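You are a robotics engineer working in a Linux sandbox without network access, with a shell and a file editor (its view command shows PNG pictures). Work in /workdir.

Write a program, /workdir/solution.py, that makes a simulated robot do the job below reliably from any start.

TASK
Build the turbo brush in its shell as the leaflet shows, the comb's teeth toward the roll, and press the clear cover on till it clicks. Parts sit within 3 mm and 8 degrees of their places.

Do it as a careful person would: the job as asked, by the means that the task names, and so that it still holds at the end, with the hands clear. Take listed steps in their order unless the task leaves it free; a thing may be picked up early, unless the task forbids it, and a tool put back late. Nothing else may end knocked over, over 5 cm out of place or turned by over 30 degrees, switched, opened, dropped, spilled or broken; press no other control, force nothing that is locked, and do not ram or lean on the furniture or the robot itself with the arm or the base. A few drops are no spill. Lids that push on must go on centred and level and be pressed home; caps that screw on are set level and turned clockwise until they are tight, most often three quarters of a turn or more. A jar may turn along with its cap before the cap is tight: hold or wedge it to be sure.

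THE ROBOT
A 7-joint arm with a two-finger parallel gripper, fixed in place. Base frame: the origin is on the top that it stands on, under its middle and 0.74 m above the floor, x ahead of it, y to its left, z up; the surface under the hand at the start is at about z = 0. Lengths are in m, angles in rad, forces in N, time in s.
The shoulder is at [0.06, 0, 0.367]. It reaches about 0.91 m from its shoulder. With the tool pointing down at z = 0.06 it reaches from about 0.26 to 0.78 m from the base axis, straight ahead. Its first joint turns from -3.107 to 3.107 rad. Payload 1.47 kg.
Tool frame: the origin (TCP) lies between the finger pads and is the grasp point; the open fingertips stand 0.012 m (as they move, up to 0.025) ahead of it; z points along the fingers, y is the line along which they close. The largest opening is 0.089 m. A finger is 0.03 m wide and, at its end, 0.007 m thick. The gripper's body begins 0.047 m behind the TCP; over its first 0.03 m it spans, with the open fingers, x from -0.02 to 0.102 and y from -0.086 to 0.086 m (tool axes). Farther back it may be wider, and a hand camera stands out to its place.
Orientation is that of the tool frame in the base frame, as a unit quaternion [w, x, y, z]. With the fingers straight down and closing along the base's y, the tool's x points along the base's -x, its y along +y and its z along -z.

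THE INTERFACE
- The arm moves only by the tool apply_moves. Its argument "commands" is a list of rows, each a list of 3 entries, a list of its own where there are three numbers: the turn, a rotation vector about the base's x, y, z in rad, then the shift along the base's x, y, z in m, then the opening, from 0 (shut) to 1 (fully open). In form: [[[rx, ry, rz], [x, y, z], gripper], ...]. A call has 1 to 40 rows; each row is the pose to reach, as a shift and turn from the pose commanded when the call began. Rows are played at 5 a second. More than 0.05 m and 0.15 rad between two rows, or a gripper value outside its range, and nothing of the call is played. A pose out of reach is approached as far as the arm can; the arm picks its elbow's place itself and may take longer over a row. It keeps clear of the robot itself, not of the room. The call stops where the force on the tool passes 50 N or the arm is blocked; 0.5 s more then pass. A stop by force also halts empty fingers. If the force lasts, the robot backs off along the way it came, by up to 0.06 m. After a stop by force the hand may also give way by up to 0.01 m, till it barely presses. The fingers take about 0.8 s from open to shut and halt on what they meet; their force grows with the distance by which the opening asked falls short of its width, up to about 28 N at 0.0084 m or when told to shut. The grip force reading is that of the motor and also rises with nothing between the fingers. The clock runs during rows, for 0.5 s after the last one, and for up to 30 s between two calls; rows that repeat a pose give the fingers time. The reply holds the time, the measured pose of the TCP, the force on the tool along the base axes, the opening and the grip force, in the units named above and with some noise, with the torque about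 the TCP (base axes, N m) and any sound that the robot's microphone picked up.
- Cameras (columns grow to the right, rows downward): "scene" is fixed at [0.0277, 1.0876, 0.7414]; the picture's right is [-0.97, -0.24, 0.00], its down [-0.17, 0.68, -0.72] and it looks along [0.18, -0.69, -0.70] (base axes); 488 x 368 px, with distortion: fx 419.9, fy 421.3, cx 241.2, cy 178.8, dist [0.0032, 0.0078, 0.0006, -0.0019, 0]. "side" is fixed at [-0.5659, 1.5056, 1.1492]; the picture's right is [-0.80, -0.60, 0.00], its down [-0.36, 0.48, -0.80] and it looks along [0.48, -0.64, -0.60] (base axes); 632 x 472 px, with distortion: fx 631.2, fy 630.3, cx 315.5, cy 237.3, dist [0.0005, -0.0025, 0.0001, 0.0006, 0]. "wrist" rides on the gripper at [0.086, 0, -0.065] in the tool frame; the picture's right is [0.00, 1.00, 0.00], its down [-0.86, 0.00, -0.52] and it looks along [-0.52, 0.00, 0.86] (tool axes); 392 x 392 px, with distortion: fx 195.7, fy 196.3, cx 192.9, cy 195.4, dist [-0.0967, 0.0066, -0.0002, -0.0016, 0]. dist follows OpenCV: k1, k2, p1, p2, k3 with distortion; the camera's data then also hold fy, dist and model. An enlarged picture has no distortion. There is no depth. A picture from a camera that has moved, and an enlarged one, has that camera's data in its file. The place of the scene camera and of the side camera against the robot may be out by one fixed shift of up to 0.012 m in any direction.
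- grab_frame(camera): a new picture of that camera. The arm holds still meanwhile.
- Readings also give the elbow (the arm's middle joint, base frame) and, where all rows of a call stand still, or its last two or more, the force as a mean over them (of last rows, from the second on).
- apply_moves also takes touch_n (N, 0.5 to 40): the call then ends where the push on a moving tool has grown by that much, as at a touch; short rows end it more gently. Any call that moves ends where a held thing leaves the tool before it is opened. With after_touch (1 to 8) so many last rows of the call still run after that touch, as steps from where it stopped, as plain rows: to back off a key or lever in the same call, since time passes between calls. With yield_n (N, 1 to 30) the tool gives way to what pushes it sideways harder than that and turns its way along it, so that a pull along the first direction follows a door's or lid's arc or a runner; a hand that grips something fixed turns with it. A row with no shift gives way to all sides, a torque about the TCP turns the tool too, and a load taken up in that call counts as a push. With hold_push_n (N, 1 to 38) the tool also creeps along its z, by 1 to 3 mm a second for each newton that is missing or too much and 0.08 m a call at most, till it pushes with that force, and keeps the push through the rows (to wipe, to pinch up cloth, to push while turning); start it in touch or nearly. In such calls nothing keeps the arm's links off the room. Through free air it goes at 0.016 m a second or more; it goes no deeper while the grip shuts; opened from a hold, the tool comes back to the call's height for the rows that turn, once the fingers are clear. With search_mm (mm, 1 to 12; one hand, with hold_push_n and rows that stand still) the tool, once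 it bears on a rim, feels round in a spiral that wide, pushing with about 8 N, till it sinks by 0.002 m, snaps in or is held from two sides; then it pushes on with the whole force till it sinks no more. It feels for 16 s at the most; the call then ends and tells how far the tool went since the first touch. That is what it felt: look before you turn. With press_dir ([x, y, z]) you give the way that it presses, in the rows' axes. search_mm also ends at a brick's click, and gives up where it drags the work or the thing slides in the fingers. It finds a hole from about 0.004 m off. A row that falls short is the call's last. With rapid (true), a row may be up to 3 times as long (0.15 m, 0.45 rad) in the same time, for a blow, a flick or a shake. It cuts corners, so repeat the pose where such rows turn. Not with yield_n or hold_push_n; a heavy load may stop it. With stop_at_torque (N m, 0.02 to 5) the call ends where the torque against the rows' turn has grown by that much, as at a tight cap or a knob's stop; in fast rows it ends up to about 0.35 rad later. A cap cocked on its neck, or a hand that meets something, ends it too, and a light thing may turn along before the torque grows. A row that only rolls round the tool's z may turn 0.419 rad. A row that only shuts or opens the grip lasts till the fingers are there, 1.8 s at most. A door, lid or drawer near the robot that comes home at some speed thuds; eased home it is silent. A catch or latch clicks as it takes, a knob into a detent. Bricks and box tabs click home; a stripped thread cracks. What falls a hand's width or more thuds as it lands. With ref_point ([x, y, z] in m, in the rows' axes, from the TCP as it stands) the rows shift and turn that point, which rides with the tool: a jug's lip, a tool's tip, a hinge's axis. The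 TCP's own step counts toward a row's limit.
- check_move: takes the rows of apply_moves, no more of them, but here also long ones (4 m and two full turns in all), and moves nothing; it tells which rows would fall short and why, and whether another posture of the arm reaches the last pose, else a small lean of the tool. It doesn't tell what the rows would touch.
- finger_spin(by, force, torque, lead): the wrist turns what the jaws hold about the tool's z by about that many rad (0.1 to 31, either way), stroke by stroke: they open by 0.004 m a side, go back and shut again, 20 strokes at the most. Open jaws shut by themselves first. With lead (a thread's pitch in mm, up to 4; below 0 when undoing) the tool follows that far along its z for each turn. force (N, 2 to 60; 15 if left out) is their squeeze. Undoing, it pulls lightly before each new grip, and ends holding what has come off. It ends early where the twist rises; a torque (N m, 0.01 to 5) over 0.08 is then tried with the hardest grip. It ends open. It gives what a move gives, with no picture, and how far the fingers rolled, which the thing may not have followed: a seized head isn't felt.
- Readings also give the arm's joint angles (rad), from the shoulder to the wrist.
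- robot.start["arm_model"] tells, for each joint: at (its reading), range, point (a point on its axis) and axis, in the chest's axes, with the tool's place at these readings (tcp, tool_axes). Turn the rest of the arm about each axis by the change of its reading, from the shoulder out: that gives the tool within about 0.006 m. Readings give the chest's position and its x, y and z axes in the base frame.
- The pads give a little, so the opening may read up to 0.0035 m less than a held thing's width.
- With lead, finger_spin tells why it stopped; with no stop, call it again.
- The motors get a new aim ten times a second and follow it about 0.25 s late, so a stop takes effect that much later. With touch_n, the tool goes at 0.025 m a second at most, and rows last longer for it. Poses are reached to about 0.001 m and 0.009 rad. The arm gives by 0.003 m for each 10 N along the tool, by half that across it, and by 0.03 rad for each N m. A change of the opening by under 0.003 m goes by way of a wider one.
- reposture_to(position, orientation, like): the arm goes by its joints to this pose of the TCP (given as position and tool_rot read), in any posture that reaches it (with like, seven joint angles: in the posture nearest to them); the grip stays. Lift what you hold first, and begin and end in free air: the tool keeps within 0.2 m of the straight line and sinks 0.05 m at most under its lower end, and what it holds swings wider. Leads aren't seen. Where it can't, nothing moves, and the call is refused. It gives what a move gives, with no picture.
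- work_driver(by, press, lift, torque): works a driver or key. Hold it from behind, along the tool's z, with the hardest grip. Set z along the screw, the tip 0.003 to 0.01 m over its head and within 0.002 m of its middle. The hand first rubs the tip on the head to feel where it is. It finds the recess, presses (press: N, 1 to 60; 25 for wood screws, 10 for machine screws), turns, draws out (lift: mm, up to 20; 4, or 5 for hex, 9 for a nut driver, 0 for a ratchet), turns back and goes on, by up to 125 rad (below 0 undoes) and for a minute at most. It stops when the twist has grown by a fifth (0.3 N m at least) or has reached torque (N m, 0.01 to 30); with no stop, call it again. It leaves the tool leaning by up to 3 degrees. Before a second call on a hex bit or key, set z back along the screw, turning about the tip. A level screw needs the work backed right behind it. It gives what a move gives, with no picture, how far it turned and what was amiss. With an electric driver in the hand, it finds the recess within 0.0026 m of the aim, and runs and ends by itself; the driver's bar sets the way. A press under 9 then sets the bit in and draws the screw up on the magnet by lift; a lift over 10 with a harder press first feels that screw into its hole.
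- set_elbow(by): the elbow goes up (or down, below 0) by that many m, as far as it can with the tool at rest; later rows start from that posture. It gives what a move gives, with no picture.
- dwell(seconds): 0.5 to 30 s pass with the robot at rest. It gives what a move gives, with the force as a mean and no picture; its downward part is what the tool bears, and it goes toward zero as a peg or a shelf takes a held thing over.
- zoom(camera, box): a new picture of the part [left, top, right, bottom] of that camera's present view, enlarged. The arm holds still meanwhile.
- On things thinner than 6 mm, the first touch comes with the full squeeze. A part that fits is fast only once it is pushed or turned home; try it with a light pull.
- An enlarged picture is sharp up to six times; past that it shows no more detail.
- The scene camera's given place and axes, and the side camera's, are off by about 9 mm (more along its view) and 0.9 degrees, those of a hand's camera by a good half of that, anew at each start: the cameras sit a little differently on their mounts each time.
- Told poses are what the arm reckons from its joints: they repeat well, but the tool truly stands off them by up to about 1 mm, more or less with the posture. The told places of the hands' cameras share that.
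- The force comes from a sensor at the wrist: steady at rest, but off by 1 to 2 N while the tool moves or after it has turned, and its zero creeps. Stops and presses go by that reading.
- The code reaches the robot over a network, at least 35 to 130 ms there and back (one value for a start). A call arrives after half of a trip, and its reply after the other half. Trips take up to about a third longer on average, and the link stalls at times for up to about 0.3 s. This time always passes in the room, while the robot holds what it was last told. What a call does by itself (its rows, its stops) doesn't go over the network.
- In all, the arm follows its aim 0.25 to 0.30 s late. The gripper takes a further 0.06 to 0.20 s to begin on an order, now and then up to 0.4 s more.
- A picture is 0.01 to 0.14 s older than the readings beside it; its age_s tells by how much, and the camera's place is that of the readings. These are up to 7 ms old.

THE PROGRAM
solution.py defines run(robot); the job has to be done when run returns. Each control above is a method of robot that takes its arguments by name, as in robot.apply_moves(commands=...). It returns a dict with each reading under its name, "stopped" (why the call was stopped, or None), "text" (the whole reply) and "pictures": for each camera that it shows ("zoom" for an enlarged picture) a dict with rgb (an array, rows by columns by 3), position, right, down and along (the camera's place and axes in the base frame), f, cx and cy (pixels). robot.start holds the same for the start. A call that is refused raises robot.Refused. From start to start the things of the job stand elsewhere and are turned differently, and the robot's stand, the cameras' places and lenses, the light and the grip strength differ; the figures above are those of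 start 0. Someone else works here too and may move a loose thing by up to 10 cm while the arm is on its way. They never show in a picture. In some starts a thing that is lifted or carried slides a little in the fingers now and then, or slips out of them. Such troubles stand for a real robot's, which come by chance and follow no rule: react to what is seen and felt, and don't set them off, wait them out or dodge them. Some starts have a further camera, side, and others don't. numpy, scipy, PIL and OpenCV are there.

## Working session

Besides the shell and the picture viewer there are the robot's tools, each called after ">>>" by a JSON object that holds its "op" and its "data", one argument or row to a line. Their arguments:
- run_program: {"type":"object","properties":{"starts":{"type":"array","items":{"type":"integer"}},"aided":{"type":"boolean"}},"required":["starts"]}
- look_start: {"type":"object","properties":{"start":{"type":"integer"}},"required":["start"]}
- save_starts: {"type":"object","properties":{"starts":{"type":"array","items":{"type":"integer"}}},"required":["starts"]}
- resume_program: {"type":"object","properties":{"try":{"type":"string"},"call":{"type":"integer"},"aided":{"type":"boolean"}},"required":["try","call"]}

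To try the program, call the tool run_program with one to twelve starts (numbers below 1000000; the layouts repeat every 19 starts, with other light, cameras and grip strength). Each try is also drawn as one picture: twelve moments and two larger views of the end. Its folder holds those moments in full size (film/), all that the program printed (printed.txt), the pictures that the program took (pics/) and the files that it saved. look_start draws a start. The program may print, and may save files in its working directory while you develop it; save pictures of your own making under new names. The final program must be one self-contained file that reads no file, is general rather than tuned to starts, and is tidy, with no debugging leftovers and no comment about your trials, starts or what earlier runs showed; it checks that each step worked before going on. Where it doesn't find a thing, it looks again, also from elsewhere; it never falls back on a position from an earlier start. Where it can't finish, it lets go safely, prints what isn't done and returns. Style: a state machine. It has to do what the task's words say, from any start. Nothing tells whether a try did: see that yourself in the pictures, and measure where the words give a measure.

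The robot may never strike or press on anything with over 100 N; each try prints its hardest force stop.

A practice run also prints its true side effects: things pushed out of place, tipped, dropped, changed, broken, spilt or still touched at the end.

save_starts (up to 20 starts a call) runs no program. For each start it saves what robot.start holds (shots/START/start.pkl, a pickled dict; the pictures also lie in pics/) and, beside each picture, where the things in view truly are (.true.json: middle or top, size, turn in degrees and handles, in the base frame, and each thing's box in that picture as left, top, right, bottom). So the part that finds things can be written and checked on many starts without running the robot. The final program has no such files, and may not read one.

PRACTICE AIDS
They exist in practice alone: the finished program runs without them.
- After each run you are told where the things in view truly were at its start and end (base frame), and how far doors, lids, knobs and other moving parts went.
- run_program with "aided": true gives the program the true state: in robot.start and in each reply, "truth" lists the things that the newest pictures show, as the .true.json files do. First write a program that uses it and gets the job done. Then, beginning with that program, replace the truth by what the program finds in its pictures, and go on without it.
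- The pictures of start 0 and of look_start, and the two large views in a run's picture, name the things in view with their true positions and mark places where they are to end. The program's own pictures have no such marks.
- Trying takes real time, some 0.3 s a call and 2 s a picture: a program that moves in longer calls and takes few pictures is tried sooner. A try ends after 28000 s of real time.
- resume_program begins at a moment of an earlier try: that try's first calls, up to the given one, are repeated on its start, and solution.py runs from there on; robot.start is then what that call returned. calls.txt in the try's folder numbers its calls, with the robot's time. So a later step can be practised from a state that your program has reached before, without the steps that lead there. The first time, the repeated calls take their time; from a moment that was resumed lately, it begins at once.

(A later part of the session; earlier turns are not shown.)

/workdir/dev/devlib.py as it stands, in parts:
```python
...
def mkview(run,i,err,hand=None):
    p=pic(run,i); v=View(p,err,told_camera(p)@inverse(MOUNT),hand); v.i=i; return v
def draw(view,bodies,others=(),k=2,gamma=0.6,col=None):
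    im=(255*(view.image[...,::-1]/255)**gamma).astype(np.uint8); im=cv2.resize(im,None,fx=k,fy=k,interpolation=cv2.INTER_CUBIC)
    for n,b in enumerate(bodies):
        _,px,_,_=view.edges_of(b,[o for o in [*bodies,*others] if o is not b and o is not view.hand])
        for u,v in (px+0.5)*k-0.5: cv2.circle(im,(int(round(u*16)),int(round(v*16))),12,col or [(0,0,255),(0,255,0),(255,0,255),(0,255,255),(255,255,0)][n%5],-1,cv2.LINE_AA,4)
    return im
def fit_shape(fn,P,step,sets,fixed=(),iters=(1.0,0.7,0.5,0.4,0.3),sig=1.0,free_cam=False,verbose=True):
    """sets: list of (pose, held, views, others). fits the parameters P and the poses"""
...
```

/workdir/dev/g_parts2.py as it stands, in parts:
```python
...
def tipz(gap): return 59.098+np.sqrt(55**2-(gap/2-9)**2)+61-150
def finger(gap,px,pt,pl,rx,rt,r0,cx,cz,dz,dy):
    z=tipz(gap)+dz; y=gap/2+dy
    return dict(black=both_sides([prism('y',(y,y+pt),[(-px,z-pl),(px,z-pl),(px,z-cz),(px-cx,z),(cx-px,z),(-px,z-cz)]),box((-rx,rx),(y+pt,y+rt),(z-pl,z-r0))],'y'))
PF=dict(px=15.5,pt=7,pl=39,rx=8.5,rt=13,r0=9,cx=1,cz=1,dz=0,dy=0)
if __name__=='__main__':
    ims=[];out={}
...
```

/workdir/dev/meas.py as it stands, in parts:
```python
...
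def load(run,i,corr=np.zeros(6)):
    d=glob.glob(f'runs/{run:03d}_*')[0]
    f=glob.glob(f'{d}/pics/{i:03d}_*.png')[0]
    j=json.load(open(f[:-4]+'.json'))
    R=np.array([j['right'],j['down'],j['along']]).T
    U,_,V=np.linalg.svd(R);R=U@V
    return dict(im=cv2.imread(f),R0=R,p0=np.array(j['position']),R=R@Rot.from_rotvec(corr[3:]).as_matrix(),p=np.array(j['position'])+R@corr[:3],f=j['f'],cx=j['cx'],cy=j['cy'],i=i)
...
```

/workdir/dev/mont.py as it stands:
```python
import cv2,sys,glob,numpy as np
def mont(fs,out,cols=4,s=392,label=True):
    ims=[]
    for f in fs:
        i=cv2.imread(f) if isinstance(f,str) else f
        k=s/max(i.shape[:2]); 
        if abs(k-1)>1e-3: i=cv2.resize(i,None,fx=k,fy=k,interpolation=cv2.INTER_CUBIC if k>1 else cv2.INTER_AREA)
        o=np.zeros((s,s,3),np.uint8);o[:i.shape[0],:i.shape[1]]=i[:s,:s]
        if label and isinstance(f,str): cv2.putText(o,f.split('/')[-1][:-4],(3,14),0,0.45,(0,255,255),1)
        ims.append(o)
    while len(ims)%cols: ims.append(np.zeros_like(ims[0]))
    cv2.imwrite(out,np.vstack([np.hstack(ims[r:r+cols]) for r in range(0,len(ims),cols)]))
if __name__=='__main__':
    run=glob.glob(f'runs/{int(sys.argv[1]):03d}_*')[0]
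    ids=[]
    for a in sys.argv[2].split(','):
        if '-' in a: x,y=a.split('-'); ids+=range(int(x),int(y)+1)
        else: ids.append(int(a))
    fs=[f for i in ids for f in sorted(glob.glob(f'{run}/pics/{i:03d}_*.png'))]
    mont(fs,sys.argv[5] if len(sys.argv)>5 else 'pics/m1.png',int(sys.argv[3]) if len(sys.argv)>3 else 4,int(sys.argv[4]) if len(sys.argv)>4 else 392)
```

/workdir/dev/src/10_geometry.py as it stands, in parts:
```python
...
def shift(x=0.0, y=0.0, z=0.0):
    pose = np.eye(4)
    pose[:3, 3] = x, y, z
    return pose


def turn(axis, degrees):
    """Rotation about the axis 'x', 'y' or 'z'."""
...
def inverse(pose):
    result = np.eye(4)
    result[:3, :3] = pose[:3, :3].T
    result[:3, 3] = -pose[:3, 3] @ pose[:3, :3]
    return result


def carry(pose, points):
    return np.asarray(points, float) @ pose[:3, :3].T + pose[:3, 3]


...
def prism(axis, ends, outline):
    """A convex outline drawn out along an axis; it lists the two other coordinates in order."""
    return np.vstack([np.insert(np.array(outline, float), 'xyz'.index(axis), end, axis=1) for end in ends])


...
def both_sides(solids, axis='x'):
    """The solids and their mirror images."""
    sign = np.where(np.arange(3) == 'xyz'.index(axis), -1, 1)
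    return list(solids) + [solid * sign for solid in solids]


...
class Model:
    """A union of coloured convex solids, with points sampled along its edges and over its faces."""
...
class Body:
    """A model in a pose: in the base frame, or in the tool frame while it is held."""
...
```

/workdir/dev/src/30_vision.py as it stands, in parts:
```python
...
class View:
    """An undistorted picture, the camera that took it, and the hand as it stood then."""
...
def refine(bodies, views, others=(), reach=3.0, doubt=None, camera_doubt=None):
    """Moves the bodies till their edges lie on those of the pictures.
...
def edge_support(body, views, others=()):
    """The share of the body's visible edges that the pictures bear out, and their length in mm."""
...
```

View /workdir/pics/m1.png

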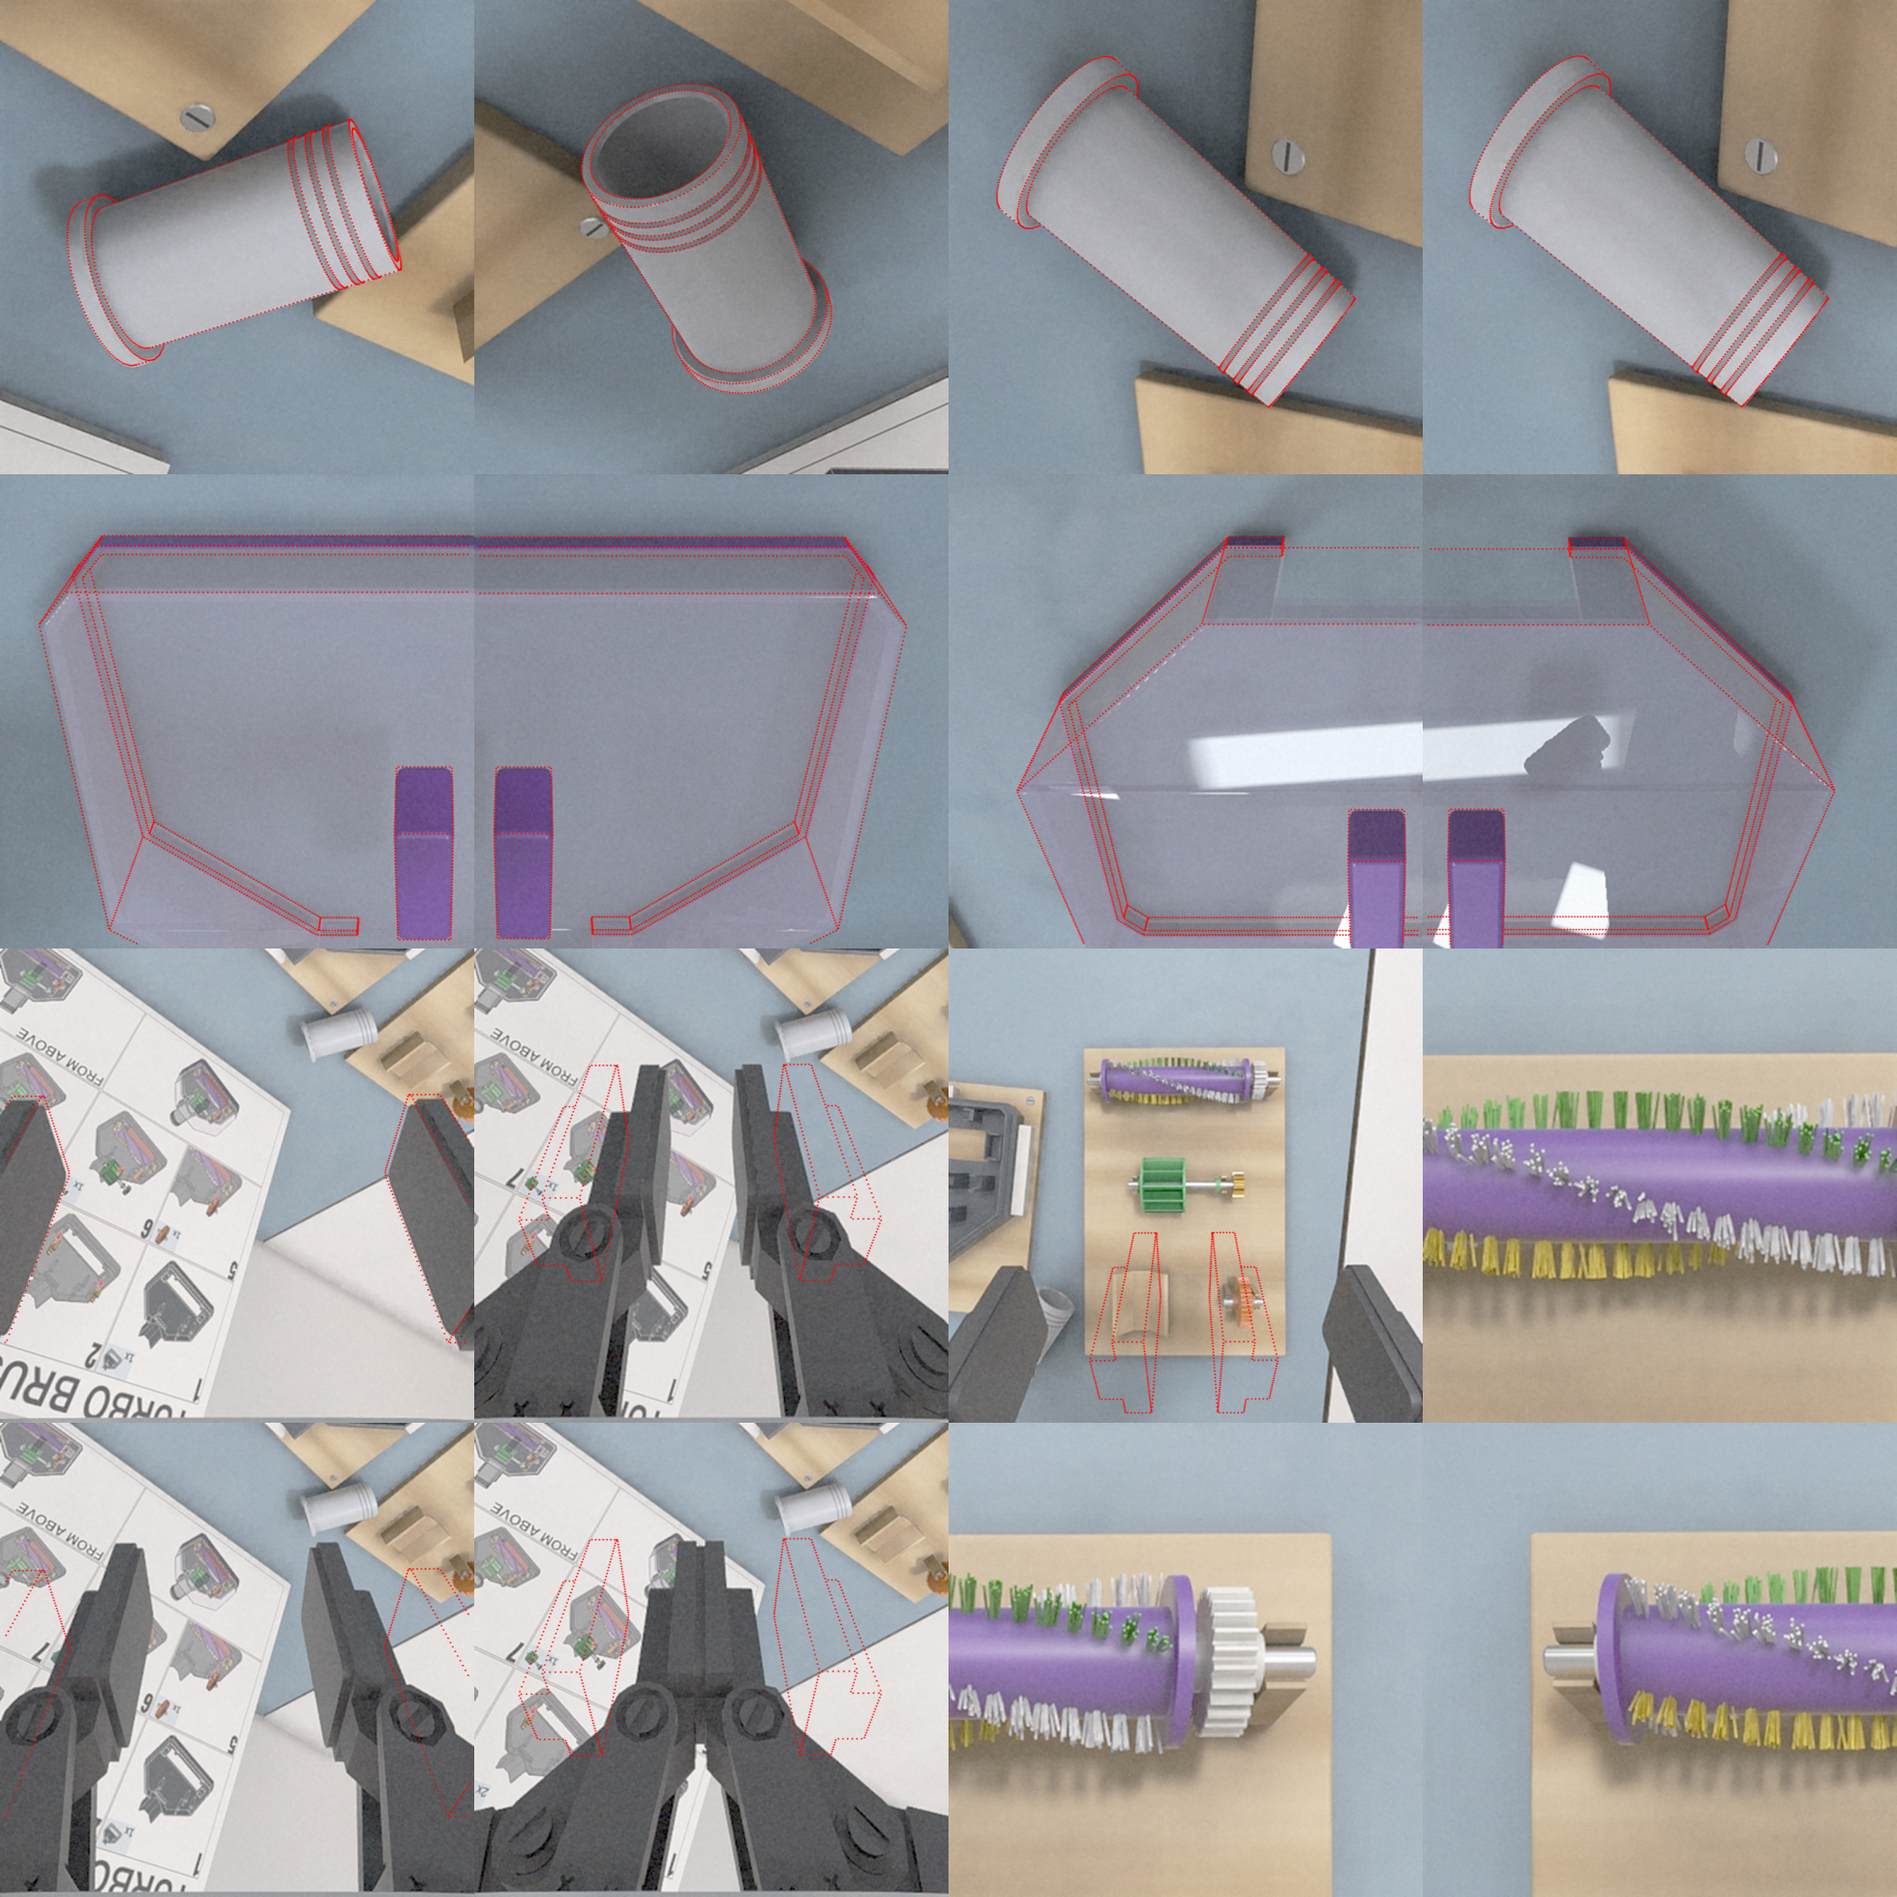

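```bash
cd /workdir/dev; cat > g_hand.py <<'EOF'
from g_parts2 import *
def links(gap):
    z=tipz(gap); y=gap/2
    S=[prism('x',(-15.5,15.5),[(y+4,z-41),(y+11,z-38),(y+18,z-43),(y+4,z-50),(13,-78),(27,-78)]),
       prism('x',(-9,9),[(y+13,z-38),(y+34,z-57),(y+42,z-70),(45,-95),(20,-76),(y+3,z-50)])]
    return both_sides(S,'y')
def body():
    return [np.vstack([box((-20,20),(-42,42),(-47,)),box((-37,37),(-50,50),(-85,-150))]),rod('z',(-150,-260),92,10),box((-60,-38),(-17,17),(-120,-80))]
if __name__=='__main__':
    data=[(8,3,88.7),(8,6,43.9),(8,10,18.0),(14,5,29.9),(14,25,16.3),(14,75,11.9),(14,152,60.5),(14,128,59.5),(14,176,39.4),(14,80,50)]
    Q=dict(PF)
    for run,i,gap in data:
        v=mkview(run,i,err); b=Body(Model(1.0,**finger(gap,**PF)),np.eye(4),True); L=Body(Model(3.0,black=links(gap)),np.eye(4),True)
        refine([b],[v],[L],reach=1.5,doubt=[(1,1,1,.01,.01,.01)]); print(gap,b.pose[:3,3],edge_support(b,[v],[L]))
        fit_shape(lambda **k:finger(gap,**k),PF,1.0,[(np.eye(4),True,[v],[L])],fixed=('px','dz','pl'),iters=(1,.7,.5))
    ims=[]
    for run,i,gap in data[:6]:
        v=mkview(run,i,err); ims.append(draw(v,[Body(Model(1.0,**finger(gap,**PF)),np.eye(4),True),Body(Model(1.0,black=links(gap)+body()),np.eye(4),True)],gamma=0.45))
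    mont(ims,'/workdir/pics/m1.png',3,650)
EOF
python3 g_hand.py; cat ../runs/011_start10/printed.txt | cut -c1-200; ls ../runs/011_start10/pics | grep png | tr '\n' ' '
```

```text
88.7 [ 0.66  0.05 -1.8 ] (0.7306537057050871, 229.0)
pt=7.94(±0.28,+0.9), rx=8.50(±1.00,+0.0), rt=13.00(±1.00,+0.0), r0=9.00(±1.00,+0.0), cx=1.03(±0.98,+0.0), cz=0.20(±0.36,-0.8), dy=2.14(±0.25,+2.1)
43.9 [ 0.51  0.09 -1.34] (0.6445339391371968, 451.0)
pt=7.66(±0.16,+0.7), rx=9.07(±0.75,+0.6), rt=14.03(±0.37,+1.0), r0=8.91(±0.74,-0.1), cx=1.04(±1.00,+0.0), cz=0.27(±0.52,-0.7), dy=1.10(±0.19,+1.1)
18.0 [ 0.49  0.08 -1.45] (0.7102059124173556, 449.0)
pt=7.46(±0.18,+0.5), rx=7.91(±0.77,-0.6), rt=14.52(±0.29,+1.5), r0=10.09(±0.73,+1.1), cx=1.01(±1.00,+0.0), cz=0.16(±0.74,-0.8), dy=0.50(±0.13,+0.5)
29.9 [ 0.22  0.09 -1.21] (0.6723673710955973, 446.0)
pt=7.57(±0.17,+0.6), rx=8.61(±0.77,+0.1), rt=14.27(±0.32,+1.3), r0=9.36(±0.77,+0.4), cx=1.02(±1.00,+0.0), cz=0.29(±0.62,-0.7), dy=0.68(±0.16,+0.7)
16.3 [ 0.26  0.07 -1.17] (0.6900242525337849, 447.0)
pt=7.39(±0.18,+0.4), rx=9.03(±0.80,+0.5), rt=14.05(±0.30,+1.0), r0=8.76(±0.79,-0.2), cx=1.01(±0.99,+0.0), cz=0.68(±0.76,-0.3), dy=0.29(±0.12,+0.3)
11.9 [ 0.28  0.02 -1.3 ] (0.6233968435947502, 448.0)
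pt=7.52(±0.16,+0.5), rx=8.69(±0.79,+0.2), rt=14.48(±0.27,+1.5), r0=9.18(±0.74,+0.2), cx=0.85(±0.62,-0.1), cz=0.88(±0.67,-0.1), dy=0.31(±0.09,+0.3)
60.5 [ 0.25  0.07 -1.33] (0.6606553618351461, 443.0)
pt=7.86(±0.16,+0.9), rx=8.79(±0.73,+0.3), rt=14.14(±0.43,+1.1), r0=9.39(±0.72,+0.4), cx=1.04(±1.00,+0.0), cz=0.11(±0.44,-0.9), dy=1.21(±0.19,+1.2)
59.5 [ 0.37  0.03 -1.51] (0.6278280630265305, 444.0)
pt=7.86(±0.16,+0.9), rx=8.86(±0.74,+0.4), rt=14.16(±0.43,+1.2), r0=9.30(±0.73,+0.3), cx=1.05(±0.99,+0.0), cz=0.23(±0.44,-0.8), dy=1.40(±0.20,+1.4)
39.4 [ 0.72  0.11 -1.49] (0.6232875188075154, 450.0)
pt=7.63(±0.17,+0.6), rx=8.89(±0.74,+0.4), rt=14.11(±0.35,+1.1), r0=9.10(±0.76,+0.1), cx=1.02(±0.99,+0.0), cz=0.32(±0.56,-0.7), dy=1.07(±0.18,+1.1)
50 [ 0.26  0.02 -1.35] (0.6229347506834723, 447.0)
pt=7.75(±0.16,+0.8), rx=9.00(±0.74,+0.5), rt=14.09(±0.39,+1.1), r0=9.03(±0.73,+0.0), cx=1.01(±0.99,+0.0), cz=0.23(±0.48,-0.8), dy=1.02(±0.19,+1.0)
jump [0.42 0.33 0.12] ik [ 0.65  0.37  0.    2.31  1.43  0.47 -0.66] 0.0 got [ 0.64  0.37  0.02  2.31  1.42  0.47 -0.66] err [ 0.0003  0.0002 -0.0003] 0.005 model [ 0.0001 -0.0001  0.0001] T 3.1 1.8 N
go [0.42 0.33 0.12] err [-0.0007 -0.0002  0.0006] 0.002 None [0.635, 0.367, 0.017, 2.309, 1.422, 0.466, -0.66] [] 0.93
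[0.4193, 0.3298, 0.1206] [-0.296, 0.955, -0.001, 0.0] 0.0887
jump [0.42 0.33 0.12] ik [ 0.65  0.37  0.    2.31  1.43  0.47 -0.66] 0.0 got [ 0.63  0.37  0.02  2.31  1.42  0.47 -0.66] err [ 0.0005 -0.0004 -0.0005] 0.002 model [-0.0007  0.0001 -0.0006] T 0.9 0.6 N
go [0.42 0.33 0.12] err [-0.0005  0.0005  0.0004] 0.003 None [0.635, 0.368, 0.017, 2.307, 1.419, 0.468, -0.66] [] 0.93
[0.4195, 0.3305, 0.1204] [-0.296, 0.955, 0.001, -0.001] 0.018
jump [0.42 0.33 0.12] ik [0.65 0.37 0.   2.31 1.43 0.47 0.91] 0.0 got [ 0.66  0.37 -0.01  2.31  1.44  0.48  0.9 ] err [ 0.     -0.0003 -0.0002] 0.002 model [ 0.0003 -0.0005 -0.0004] T 2.7 1.4 None
go [0.42 0.33 0.12] err [-0.0001 -0.0001 -0.0001] 0.003 None [0.663, 0.37, -0.012, 2.307, 1.435, 0.476, 0.902] [] 1.44
[0.4199, 0.3299, 0.1199] [0.21, -0.675, 0.675, 0.21] 0.0887
jump [0.42 0.33 0.12] ik [0.65 0.37 0.   2.31 1.43 0.47 0.91] 0.0 got [ 0.66  0.37 -0.01  2.31  1.44  0.48  0.9 ] err [-0.0001 -0.0001 -0.0001] 0.003 model [-0.0004  0.0001 -0.0005] T 1.0 0.5 None
go [0.42 0.33 0.12] err [-0.0001  0.0001  0.0001] 0.005 None [0.667, 0.368, -0.014, 2.306, 1.422, 0.471, 0.916] [] 0.98
[0.4199, 0.3301, 0.1201] [0.207, -0.676, 0.676, 0.208] 0.018
000_scene.png 000_side.png 000_wrist.png 003_zoom.png 004_zoom.png 008_zoom.png 009_zoom.png 013_zoom.png 014_zoom.png 017_zoom.png 018_zoom.png 019_zoom.png 
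```

View /workdir/pics/m1.png

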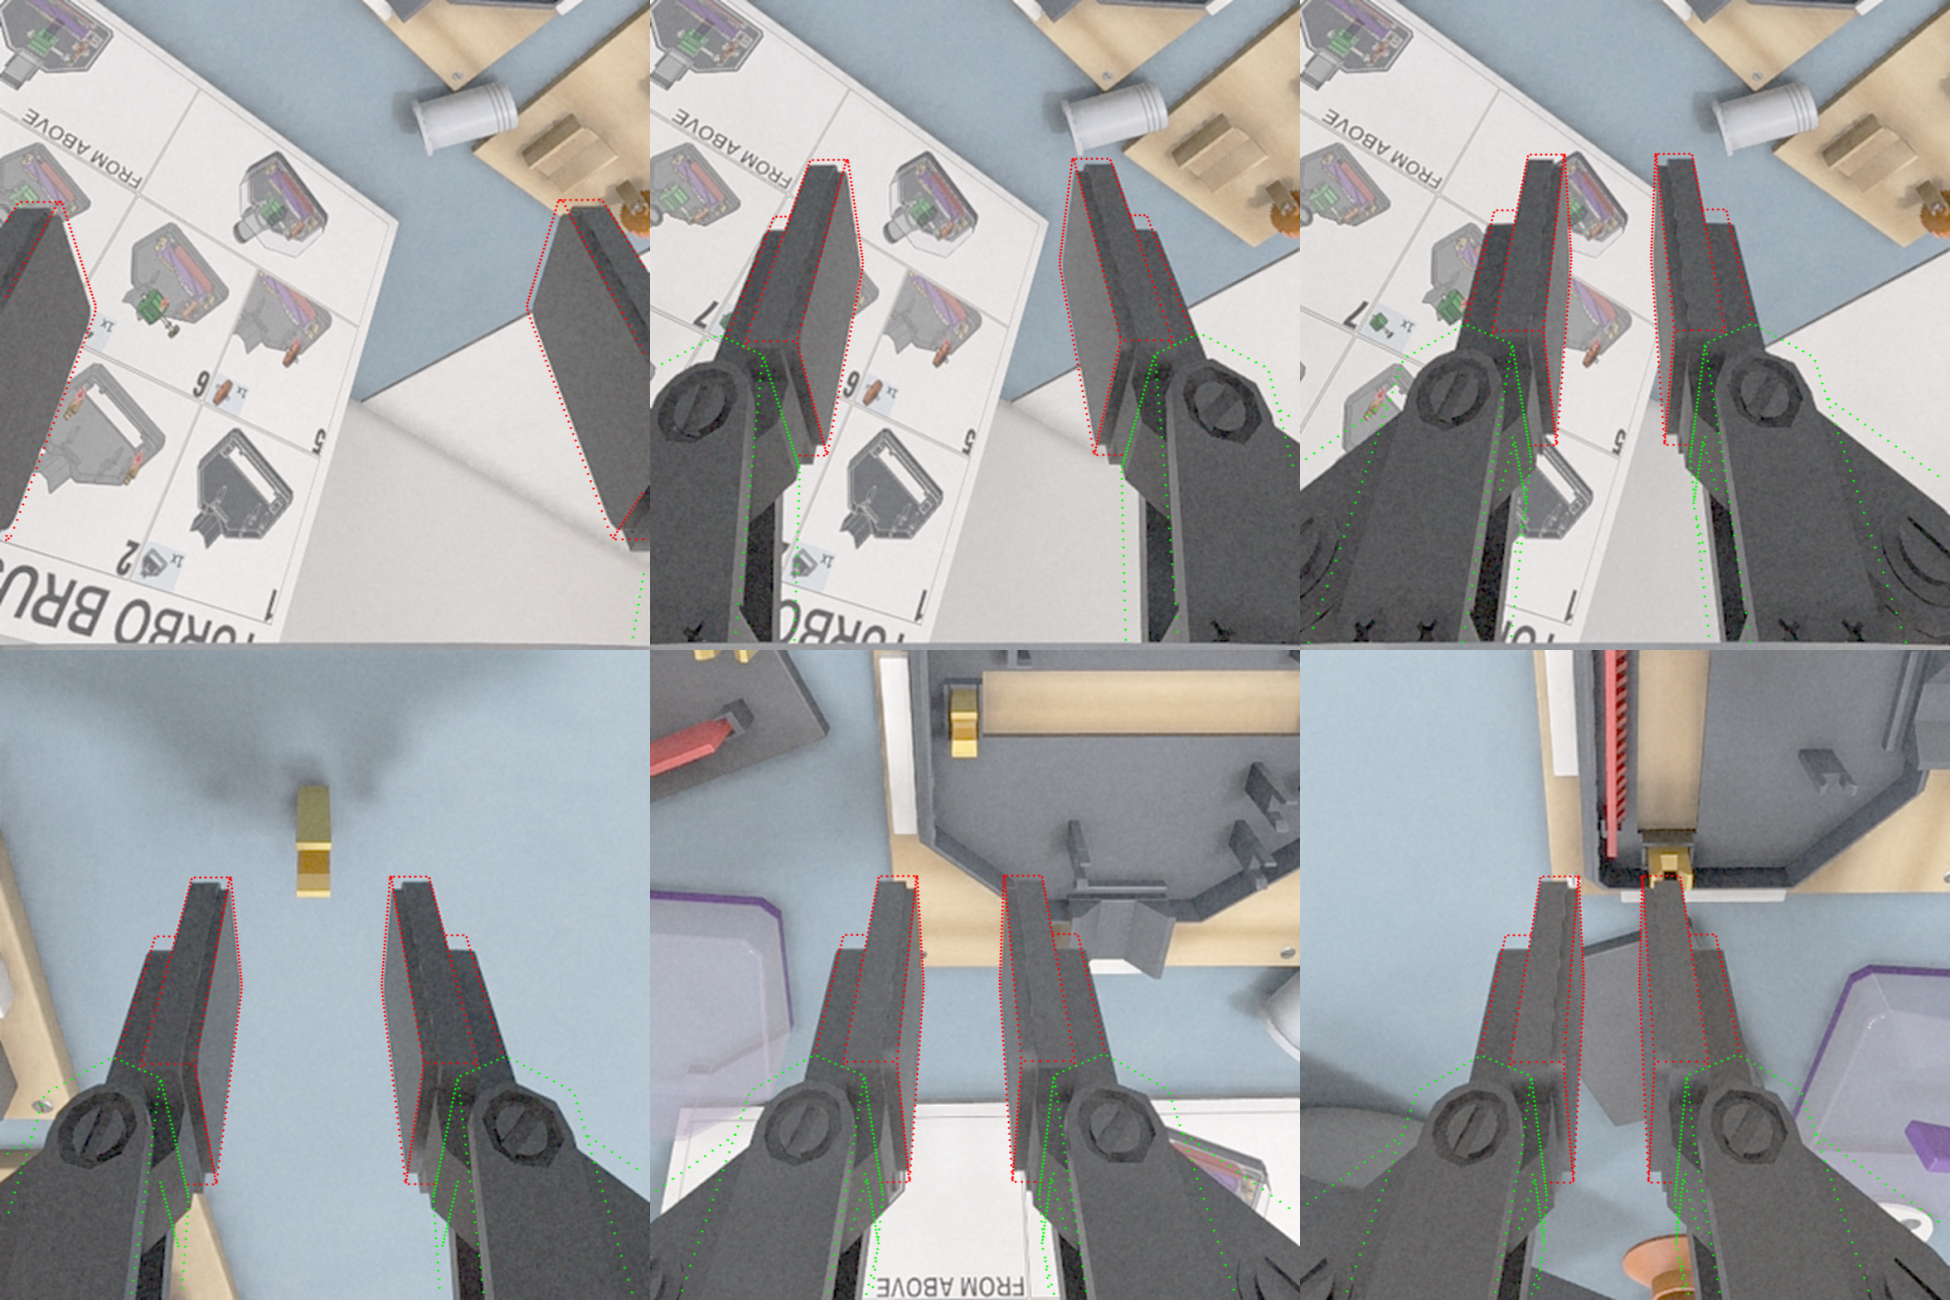

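```bash
cd /workdir/dev; python3 - <<'EOF'
from devlib import *
s=pickle.load(open('../shots/3/start.pkl','rb')); print(s['arm_model']); print({k:v for k,v in s['pictures']['wrist'].items() if k!='rgb'})
for n in range(19):
    T={}
    for cam in ('scene','side','wrist'):
        for t in json.load(open(f'../shots/{n}/pics/000_{cam}.true.json'))['things']: T[(t['name'],tuple(t['centre']))]=t
    sh=[t for t in T.values() if t['name']=='turbo brush shell'][0]; S=shift(*np.array(sh['centre'])*[1e3,1e3,0])@turn('z',sh['yaw'])
    o=f"{n:2d} sh {S[:2,3]} {sh['yaw']:.0f} base {carry(inverse(S),[60,0,0])[:2].round()} | "
    for t in T.values():
        nm=t['name'].split()[-1]
        if nm in('shell',) or t['name'] not in ('red comb','bearing block','hose neck','clear turbo brush cover','turbo brush leaflet','axle board','orange gear'): continue
        c=carry(inverse(S),np.array(t['centre'])*1e3); o+=f"{nm}({c[0]:.0f},{c[1]:.0f},{(t['yaw']-sh['yaw']+180)%360-180:.0f},r{np.hypot(t['centre'][0]-.06,t['centre'][1])*1e3:.0f}) "
    print(o)
EOF
```

```text
{'at': [1.25716, -0.19216, -0.8039, 2.33351, -0.1693, 0.94841, -2.57995], 'range': [[-3.05433, 3.05433], [-2.02458, 2.05949], [-3.05433, 3.05433], [-0.05236, 3.15905], [-3.05433, 3.05433], [-1.65806, 3.10669], [-3.05433, 3.05433]], 'point': [[0.06, 0.0, 0.0], [0.06, 0.0, 0.0], [0.0427, -0.0532, 0.2876], [0.0897, -0.0309, 0.2946], [0.3699, 0.1302, 0.1572], [0.3699, 0.1302, 0.1572], [0.4343, 0.1707, 0.0603]], 'axis': [[0.0, 0.0, 1.0], [-0.9512, 0.3085, 0.0], [-0.0589, -0.1816, 0.9816], [-0.442, 0.8864, 0.1375], [0.6878, 0.4333, -0.5824], [-0.5327, 0.8463, 0.0005], [0.0003, 0.0008, -1.0]], 'slides': [False, False, False, False, False, False, False], 'tcp': [0.4343, 0.1708, -0.0895], 'tool_axes': [[-1.0, -0.0003, -0.0003], [-0.0003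, 1.0, 0.0008], [0.0003, 0.0008, -1.0]]}
{'position': array([0.35, 0.17, 0.34]), 'right': array([-0.,  1.,  0.]), 'down': array([0.86, 0.  , 0.52]), 'along': array([ 0.52,  0.  , -0.86]), 'f': 195.7, 'cx': 192.9, 'cy': 195.4, 'fy': 196.3, 'dist': array([-0.1 ,  0.01, -0.  , -0.  ,  0.  ]), 'model': 'radial', 'age_s': 0.055}
 0 sh [258. 495.] -90 base [ 495. -198.] | comb(228,-1,8,r332) block(146,-139,-147,r354) block(328,15,138,r271) gear(-251,64,3,r791) neck(-16,-156,-22,r513) cover(207,139,6,r443) leaflet(0,328,0,r722) 
 1 sh [532. 167.] -135 base [ 452. -216.] | comb(278,32,-7,r303) block(348,16,-13,r254) block(119,81,145,r446) gear(-258,156,2,r801) neck(-218,-144,-179,r674) cover(308,213,-94,r452) leaflet(-1,327,0,r707) Traceback (most recent call last):
  File "<stdin>", line 7, in <module>
IndexError: list index out of range
```

```bash
cd /workdir/dev; cat >> devlib.py <<'EOF'
def truth(n):
    T={}
    for cam in ('scene','side','wrist'):
        for t in json.load(open(f'/workdir/shots/{n%19}/pics/000_{cam}.true.json'))['things']: T[(t['name'],tuple(t['centre']))]=t
    return list(T.values())
def start(n): return pickle.load(open(f'/workdir/shots/{n}/start.pkl','rb'))
EOF
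python3 - <<'EOF'
from devlib import *
for n in range(19):
    T=truth(n)
    sh=[t for t in T if t['name']=='turbo brush shell']
    if not sh: print(n,[(t['name'],t['centre'],t['yaw']) for t in T]); continue
    sh=sh[0]; S=shift(*np.array(sh['centre'])*[1e3,1e3,0])@turn('z',sh['yaw'])
    o=f"{n:2d} sh {S[:2,3]} {sh['yaw']:.0f} base {carry(inverse(S),[60,0,0])[:2].round()} | "
    for t in T:
        nm=t['name'].split()[-1]
        if nm in('shell',) or t['name'] not in ('red comb','bearing block','hose neck','clear turbo brush cover','turbo brush leaflet','axle board','orange gear'): continue
        c=carry(inverse(S),np.array(t['centre'])*1e3); o+=f"{nm}({c[0]:.0f},{c[1]:.0f},{(t['yaw']-sh['yaw']+180)%360-180:.0f},r{np.hypot(t['centre'][0]-.06,t['centre'][1])*1e3:.0f}) "
    print(o)
EOF
```

```text
 0 sh [258. 495.] -90 base [ 495. -198.] | comb(228,-1,8,r332) block(146,-139,-147,r354) block(328,15,138,r271) gear(-251,64,3,r791) neck(-16,-156,-22,r513) cover(207,139,6,r443) leaflet(0,328,0,r722) 
 1 sh [532. 167.] -135 base [ 452. -216.] | comb(278,32,-7,r303) block(348,16,-13,r254) block(119,81,145,r446) gear(-258,156,2,r801) neck(-218,-144,-179,r674) cover(308,213,-94,r452) leaflet(-1,327,0,r707) 
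2 [('red comb', [0.65, -0.401, 0.024], -43.0), ('bearing block', [0.645, -0.469, 0.022], 160.0), ('bearing block', [0.744, -0.133, 0.013], -107.0), ('small brush roll', [0.28, -0.112, 0.034], -46.0), ('green turbine', [0.337, -0.056, 0.034], -46.0), ('orange gear', [0.372, 0.038, 0.034], -46.0), ('hose neck', [0.496, 0.184, 0.019], -35.0), ('clear turbo brush cover', [0.795, -0.274, 0.029], -41.0), ('axle board', [0.348, -0.047, 0.019], -46.0), ('turbo brush leaflet', [0.755, 0.058, 0.133], -44.0)]
 3 sh [555. 208.] 0 base [-495. -208.] | comb(182,-75,9,r690) block(187,-11,-153,r710) block(-14,123,-119,r584) gear(-300,158,-2,r415) neck(-176,104,-179,r446) cover(264,121,-2,r827) board(-257,81,-2,r374) leaflet(0,328,0,r730) 
 4 sh [ 495. -258.] 180 base [ 435. -258.] | comb(192,2,0,r356) block(326,-131,-45,r167) block(208,-143,-75,r254) gear(-262,24,3,r752) neck(-72,177,72,r668) cover(261,127,-3,r422) board(-213,-49,3,r681) 
 5 sh [ 258. -105.] -90 base [-105. -198.] | comb(232,-116,-30,r347) block(147,-20,104,r309) block(155,53,114,r361) gear(-288,103,9,r352) neck(-292,207,-149,r446) cover(295,61,-180,r477) leaflet(0,328,0,r536) 
 6 sh [ 258. -105.] -90 base [-105. -198.] | comb(208,-130,-19,r320) block(136,-15,122,r303) block(155,22,-136,r341) gear(-302,135,3,r387) neck(-105,195,17,r393) cover(305,107,-91,r511) 
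 7 sh [ 495. -258.] 180 base [ 435. -258.] | comb(263,-3,1,r308) block(2,-132,143,r451) block(126,-92,-113,r351) gear(-245,102,1,r769) neck(6,137,145,r583) cover(237,109,-2,r417) board(-199,27,1,r695) leaflet(-49,309,-2,r745) 
 8 sh [ 495. -258.] -180 base [ 435. -258.] | comb(249,-1,0,r317) block(190,-148,164,r269) block(87,148,105,r535) gear(-263,145,-2,r806) neck(16,151,-111,r586) cover(248,128,-2,r429) leaflet(4,322,0,r723) 
 9 sh [505. 208.] 0 base [-445. -208.] | comb(211,28,5,r697) block(-129,84,2,r430) block(-84,169,24,r522) gear(-286,109,-3,r355) neck(-261,223,50,r469) cover(296,176,-92,r835) board(-245,31,-3,r312) 
10 sh [462.  97.] -135 base [ 353. -216.] | comb(197,-23,21,r247) block(35,-182,92,r319) block(144,-75,87,r252) gear(-279,54,6,r687) neck(-115,102,-30,r565) cover(248,118,-5,r350) leaflet(33,315,1,r620) board(-227,-16,6,r613) 
11 sh [505. 158.] 0 base [-445. -158.] | comb(204,-91,25,r652) block(341,22,35,r806) block(235,6,73,r699) gear(-261,157,0,r365) neck(59,151,-40,r591) cover(273,128,-4,r773) 
12 sh [ 258. -205.] -90 base [-205. -198.] | comb(255,-29,-3,r490) block(-68,-128,96,r154) block(212,28,-175,r474) gear(-274,128,-8,r333) neck(-275,214,-38,r418) cover(221,120,-1,r532) leaflet(38,310,-1,r563) 
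13 [('red comb', [0.693, 0.166, 0.024], -8.0), ('bearing block', [0.526, 0.087, 0.013], -74.0), ('bearing block', [0.67, 0.232, 0.013], 73.0), ('small brush roll', [0.268, 0.231, 0.034], 6.0), ('green turbine', [0.258, 0.311, 0.034], 6.0), ('orange gear', [0.205, 0.396, 0.034], 6.0), ('hose neck', [0.416, 0.39, 0.019], -45.0), ('clear turbo brush cover', [0.738, 0.362, 0.029], 7.0)]
14 sh [462.  97.] -135 base [ 353. -216.] | comb(279,-11,-12,r217) block(122,-208,110,r231) block(86,-123,52,r282) gear(-241,28,-11,r642) neck(-284,219,-8,r771) cover(248,110,-1,r342) board(-212,-55,-11,r587) leaflet(49,317,-2,r613) 
15 sh [ 258. -205.] -90 base [-205. -198.] | comb(226,-123,-16,r437) block(33,170,-50,r438) block(93,-161,61,r300) gear(-258,111,2,r314) neck(-350,171,20,r396) cover(254,40,-21,r517) leaflet(-61,311,-2,r529) board(-210,37,2,r235) 
16 sh [532. 168.] -135 base [ 453. -215.] | comb(208,-3,1,r324) block(134,-72,37,r349) block(-125,8,49,r619) gear(-301,49,-1,r799) neck(9,166,-99,r585) cover(214,129,-3,r419) leaflet(0,317,1,r698) 
17 sh [ 258. -105.] -90 base [-105. -198.] | comb(259,-103,-31,r376) block(122,55,23,r340) block(139,-7,63,r310) gear(-258,120,1,r353) neck(-364,178,87,r457) cover(267,66,-15,r456) leaflet(62,325,1,r549) board(-212,45,1,r266) 
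18 sh [505. 108.] 0 base [-445. -108.] | comb(261,-67,-24,r707) block(171,-37,-114,r620) block(136,-37,31,r585) gear(-286,134,7,r290) neck(-339,229,104,r353) cover(259,105,-95,r736) board(-232,64,7,r274) leaflet(-6,322,-1,r615) 
```

```bash
cd /workdir/dev; cat >> devlib.py <<'EOF'
def startview(n,cam):
    p=dict(start(n)['pictures'][cam]); K=np.array([[p['f'],0,p['cx']],[0,p['fy'],p['cy']],[0,0,1]]); K2=K.copy(); K2[1,1]=p['f']
    p['rgb']=cv2.undistort(p['rgb'],K,np.array(p['dist'],float),None,K2); return View(p,np.eye(4))
EOF
python3 - <<'EOF'
from devlib import *
def stand(x0,x1,y,z0,z1,r,px,pr): return dict(black=[box((x0,x1),(-y,y),(z0,z1))])
PP=dict(x0=-200,x1=130,y=130,z0=75,z1=100,r=63,px=-150,pr=25)
ims=[]
for n,cam in ((5,'scene'),(12,'scene'),(14,'scene'),(0,'scene'),(5,'side'),(10,'side')):
    v=startview(n,cam); ims.append(draw(v,[Body(Model(4.0,**stand(**PP)),np.eye(4)),Body(Model(4.0,white=[carry(shift(60),rod('z',(100,110),126)),carry(shift(60),rod('z',(110,400),92))]),np.eye(4))],gamma=0.5))
mont(ims,'/workdir/pics/m1.png',2,900)
EOF
```

```text
(no output)
```

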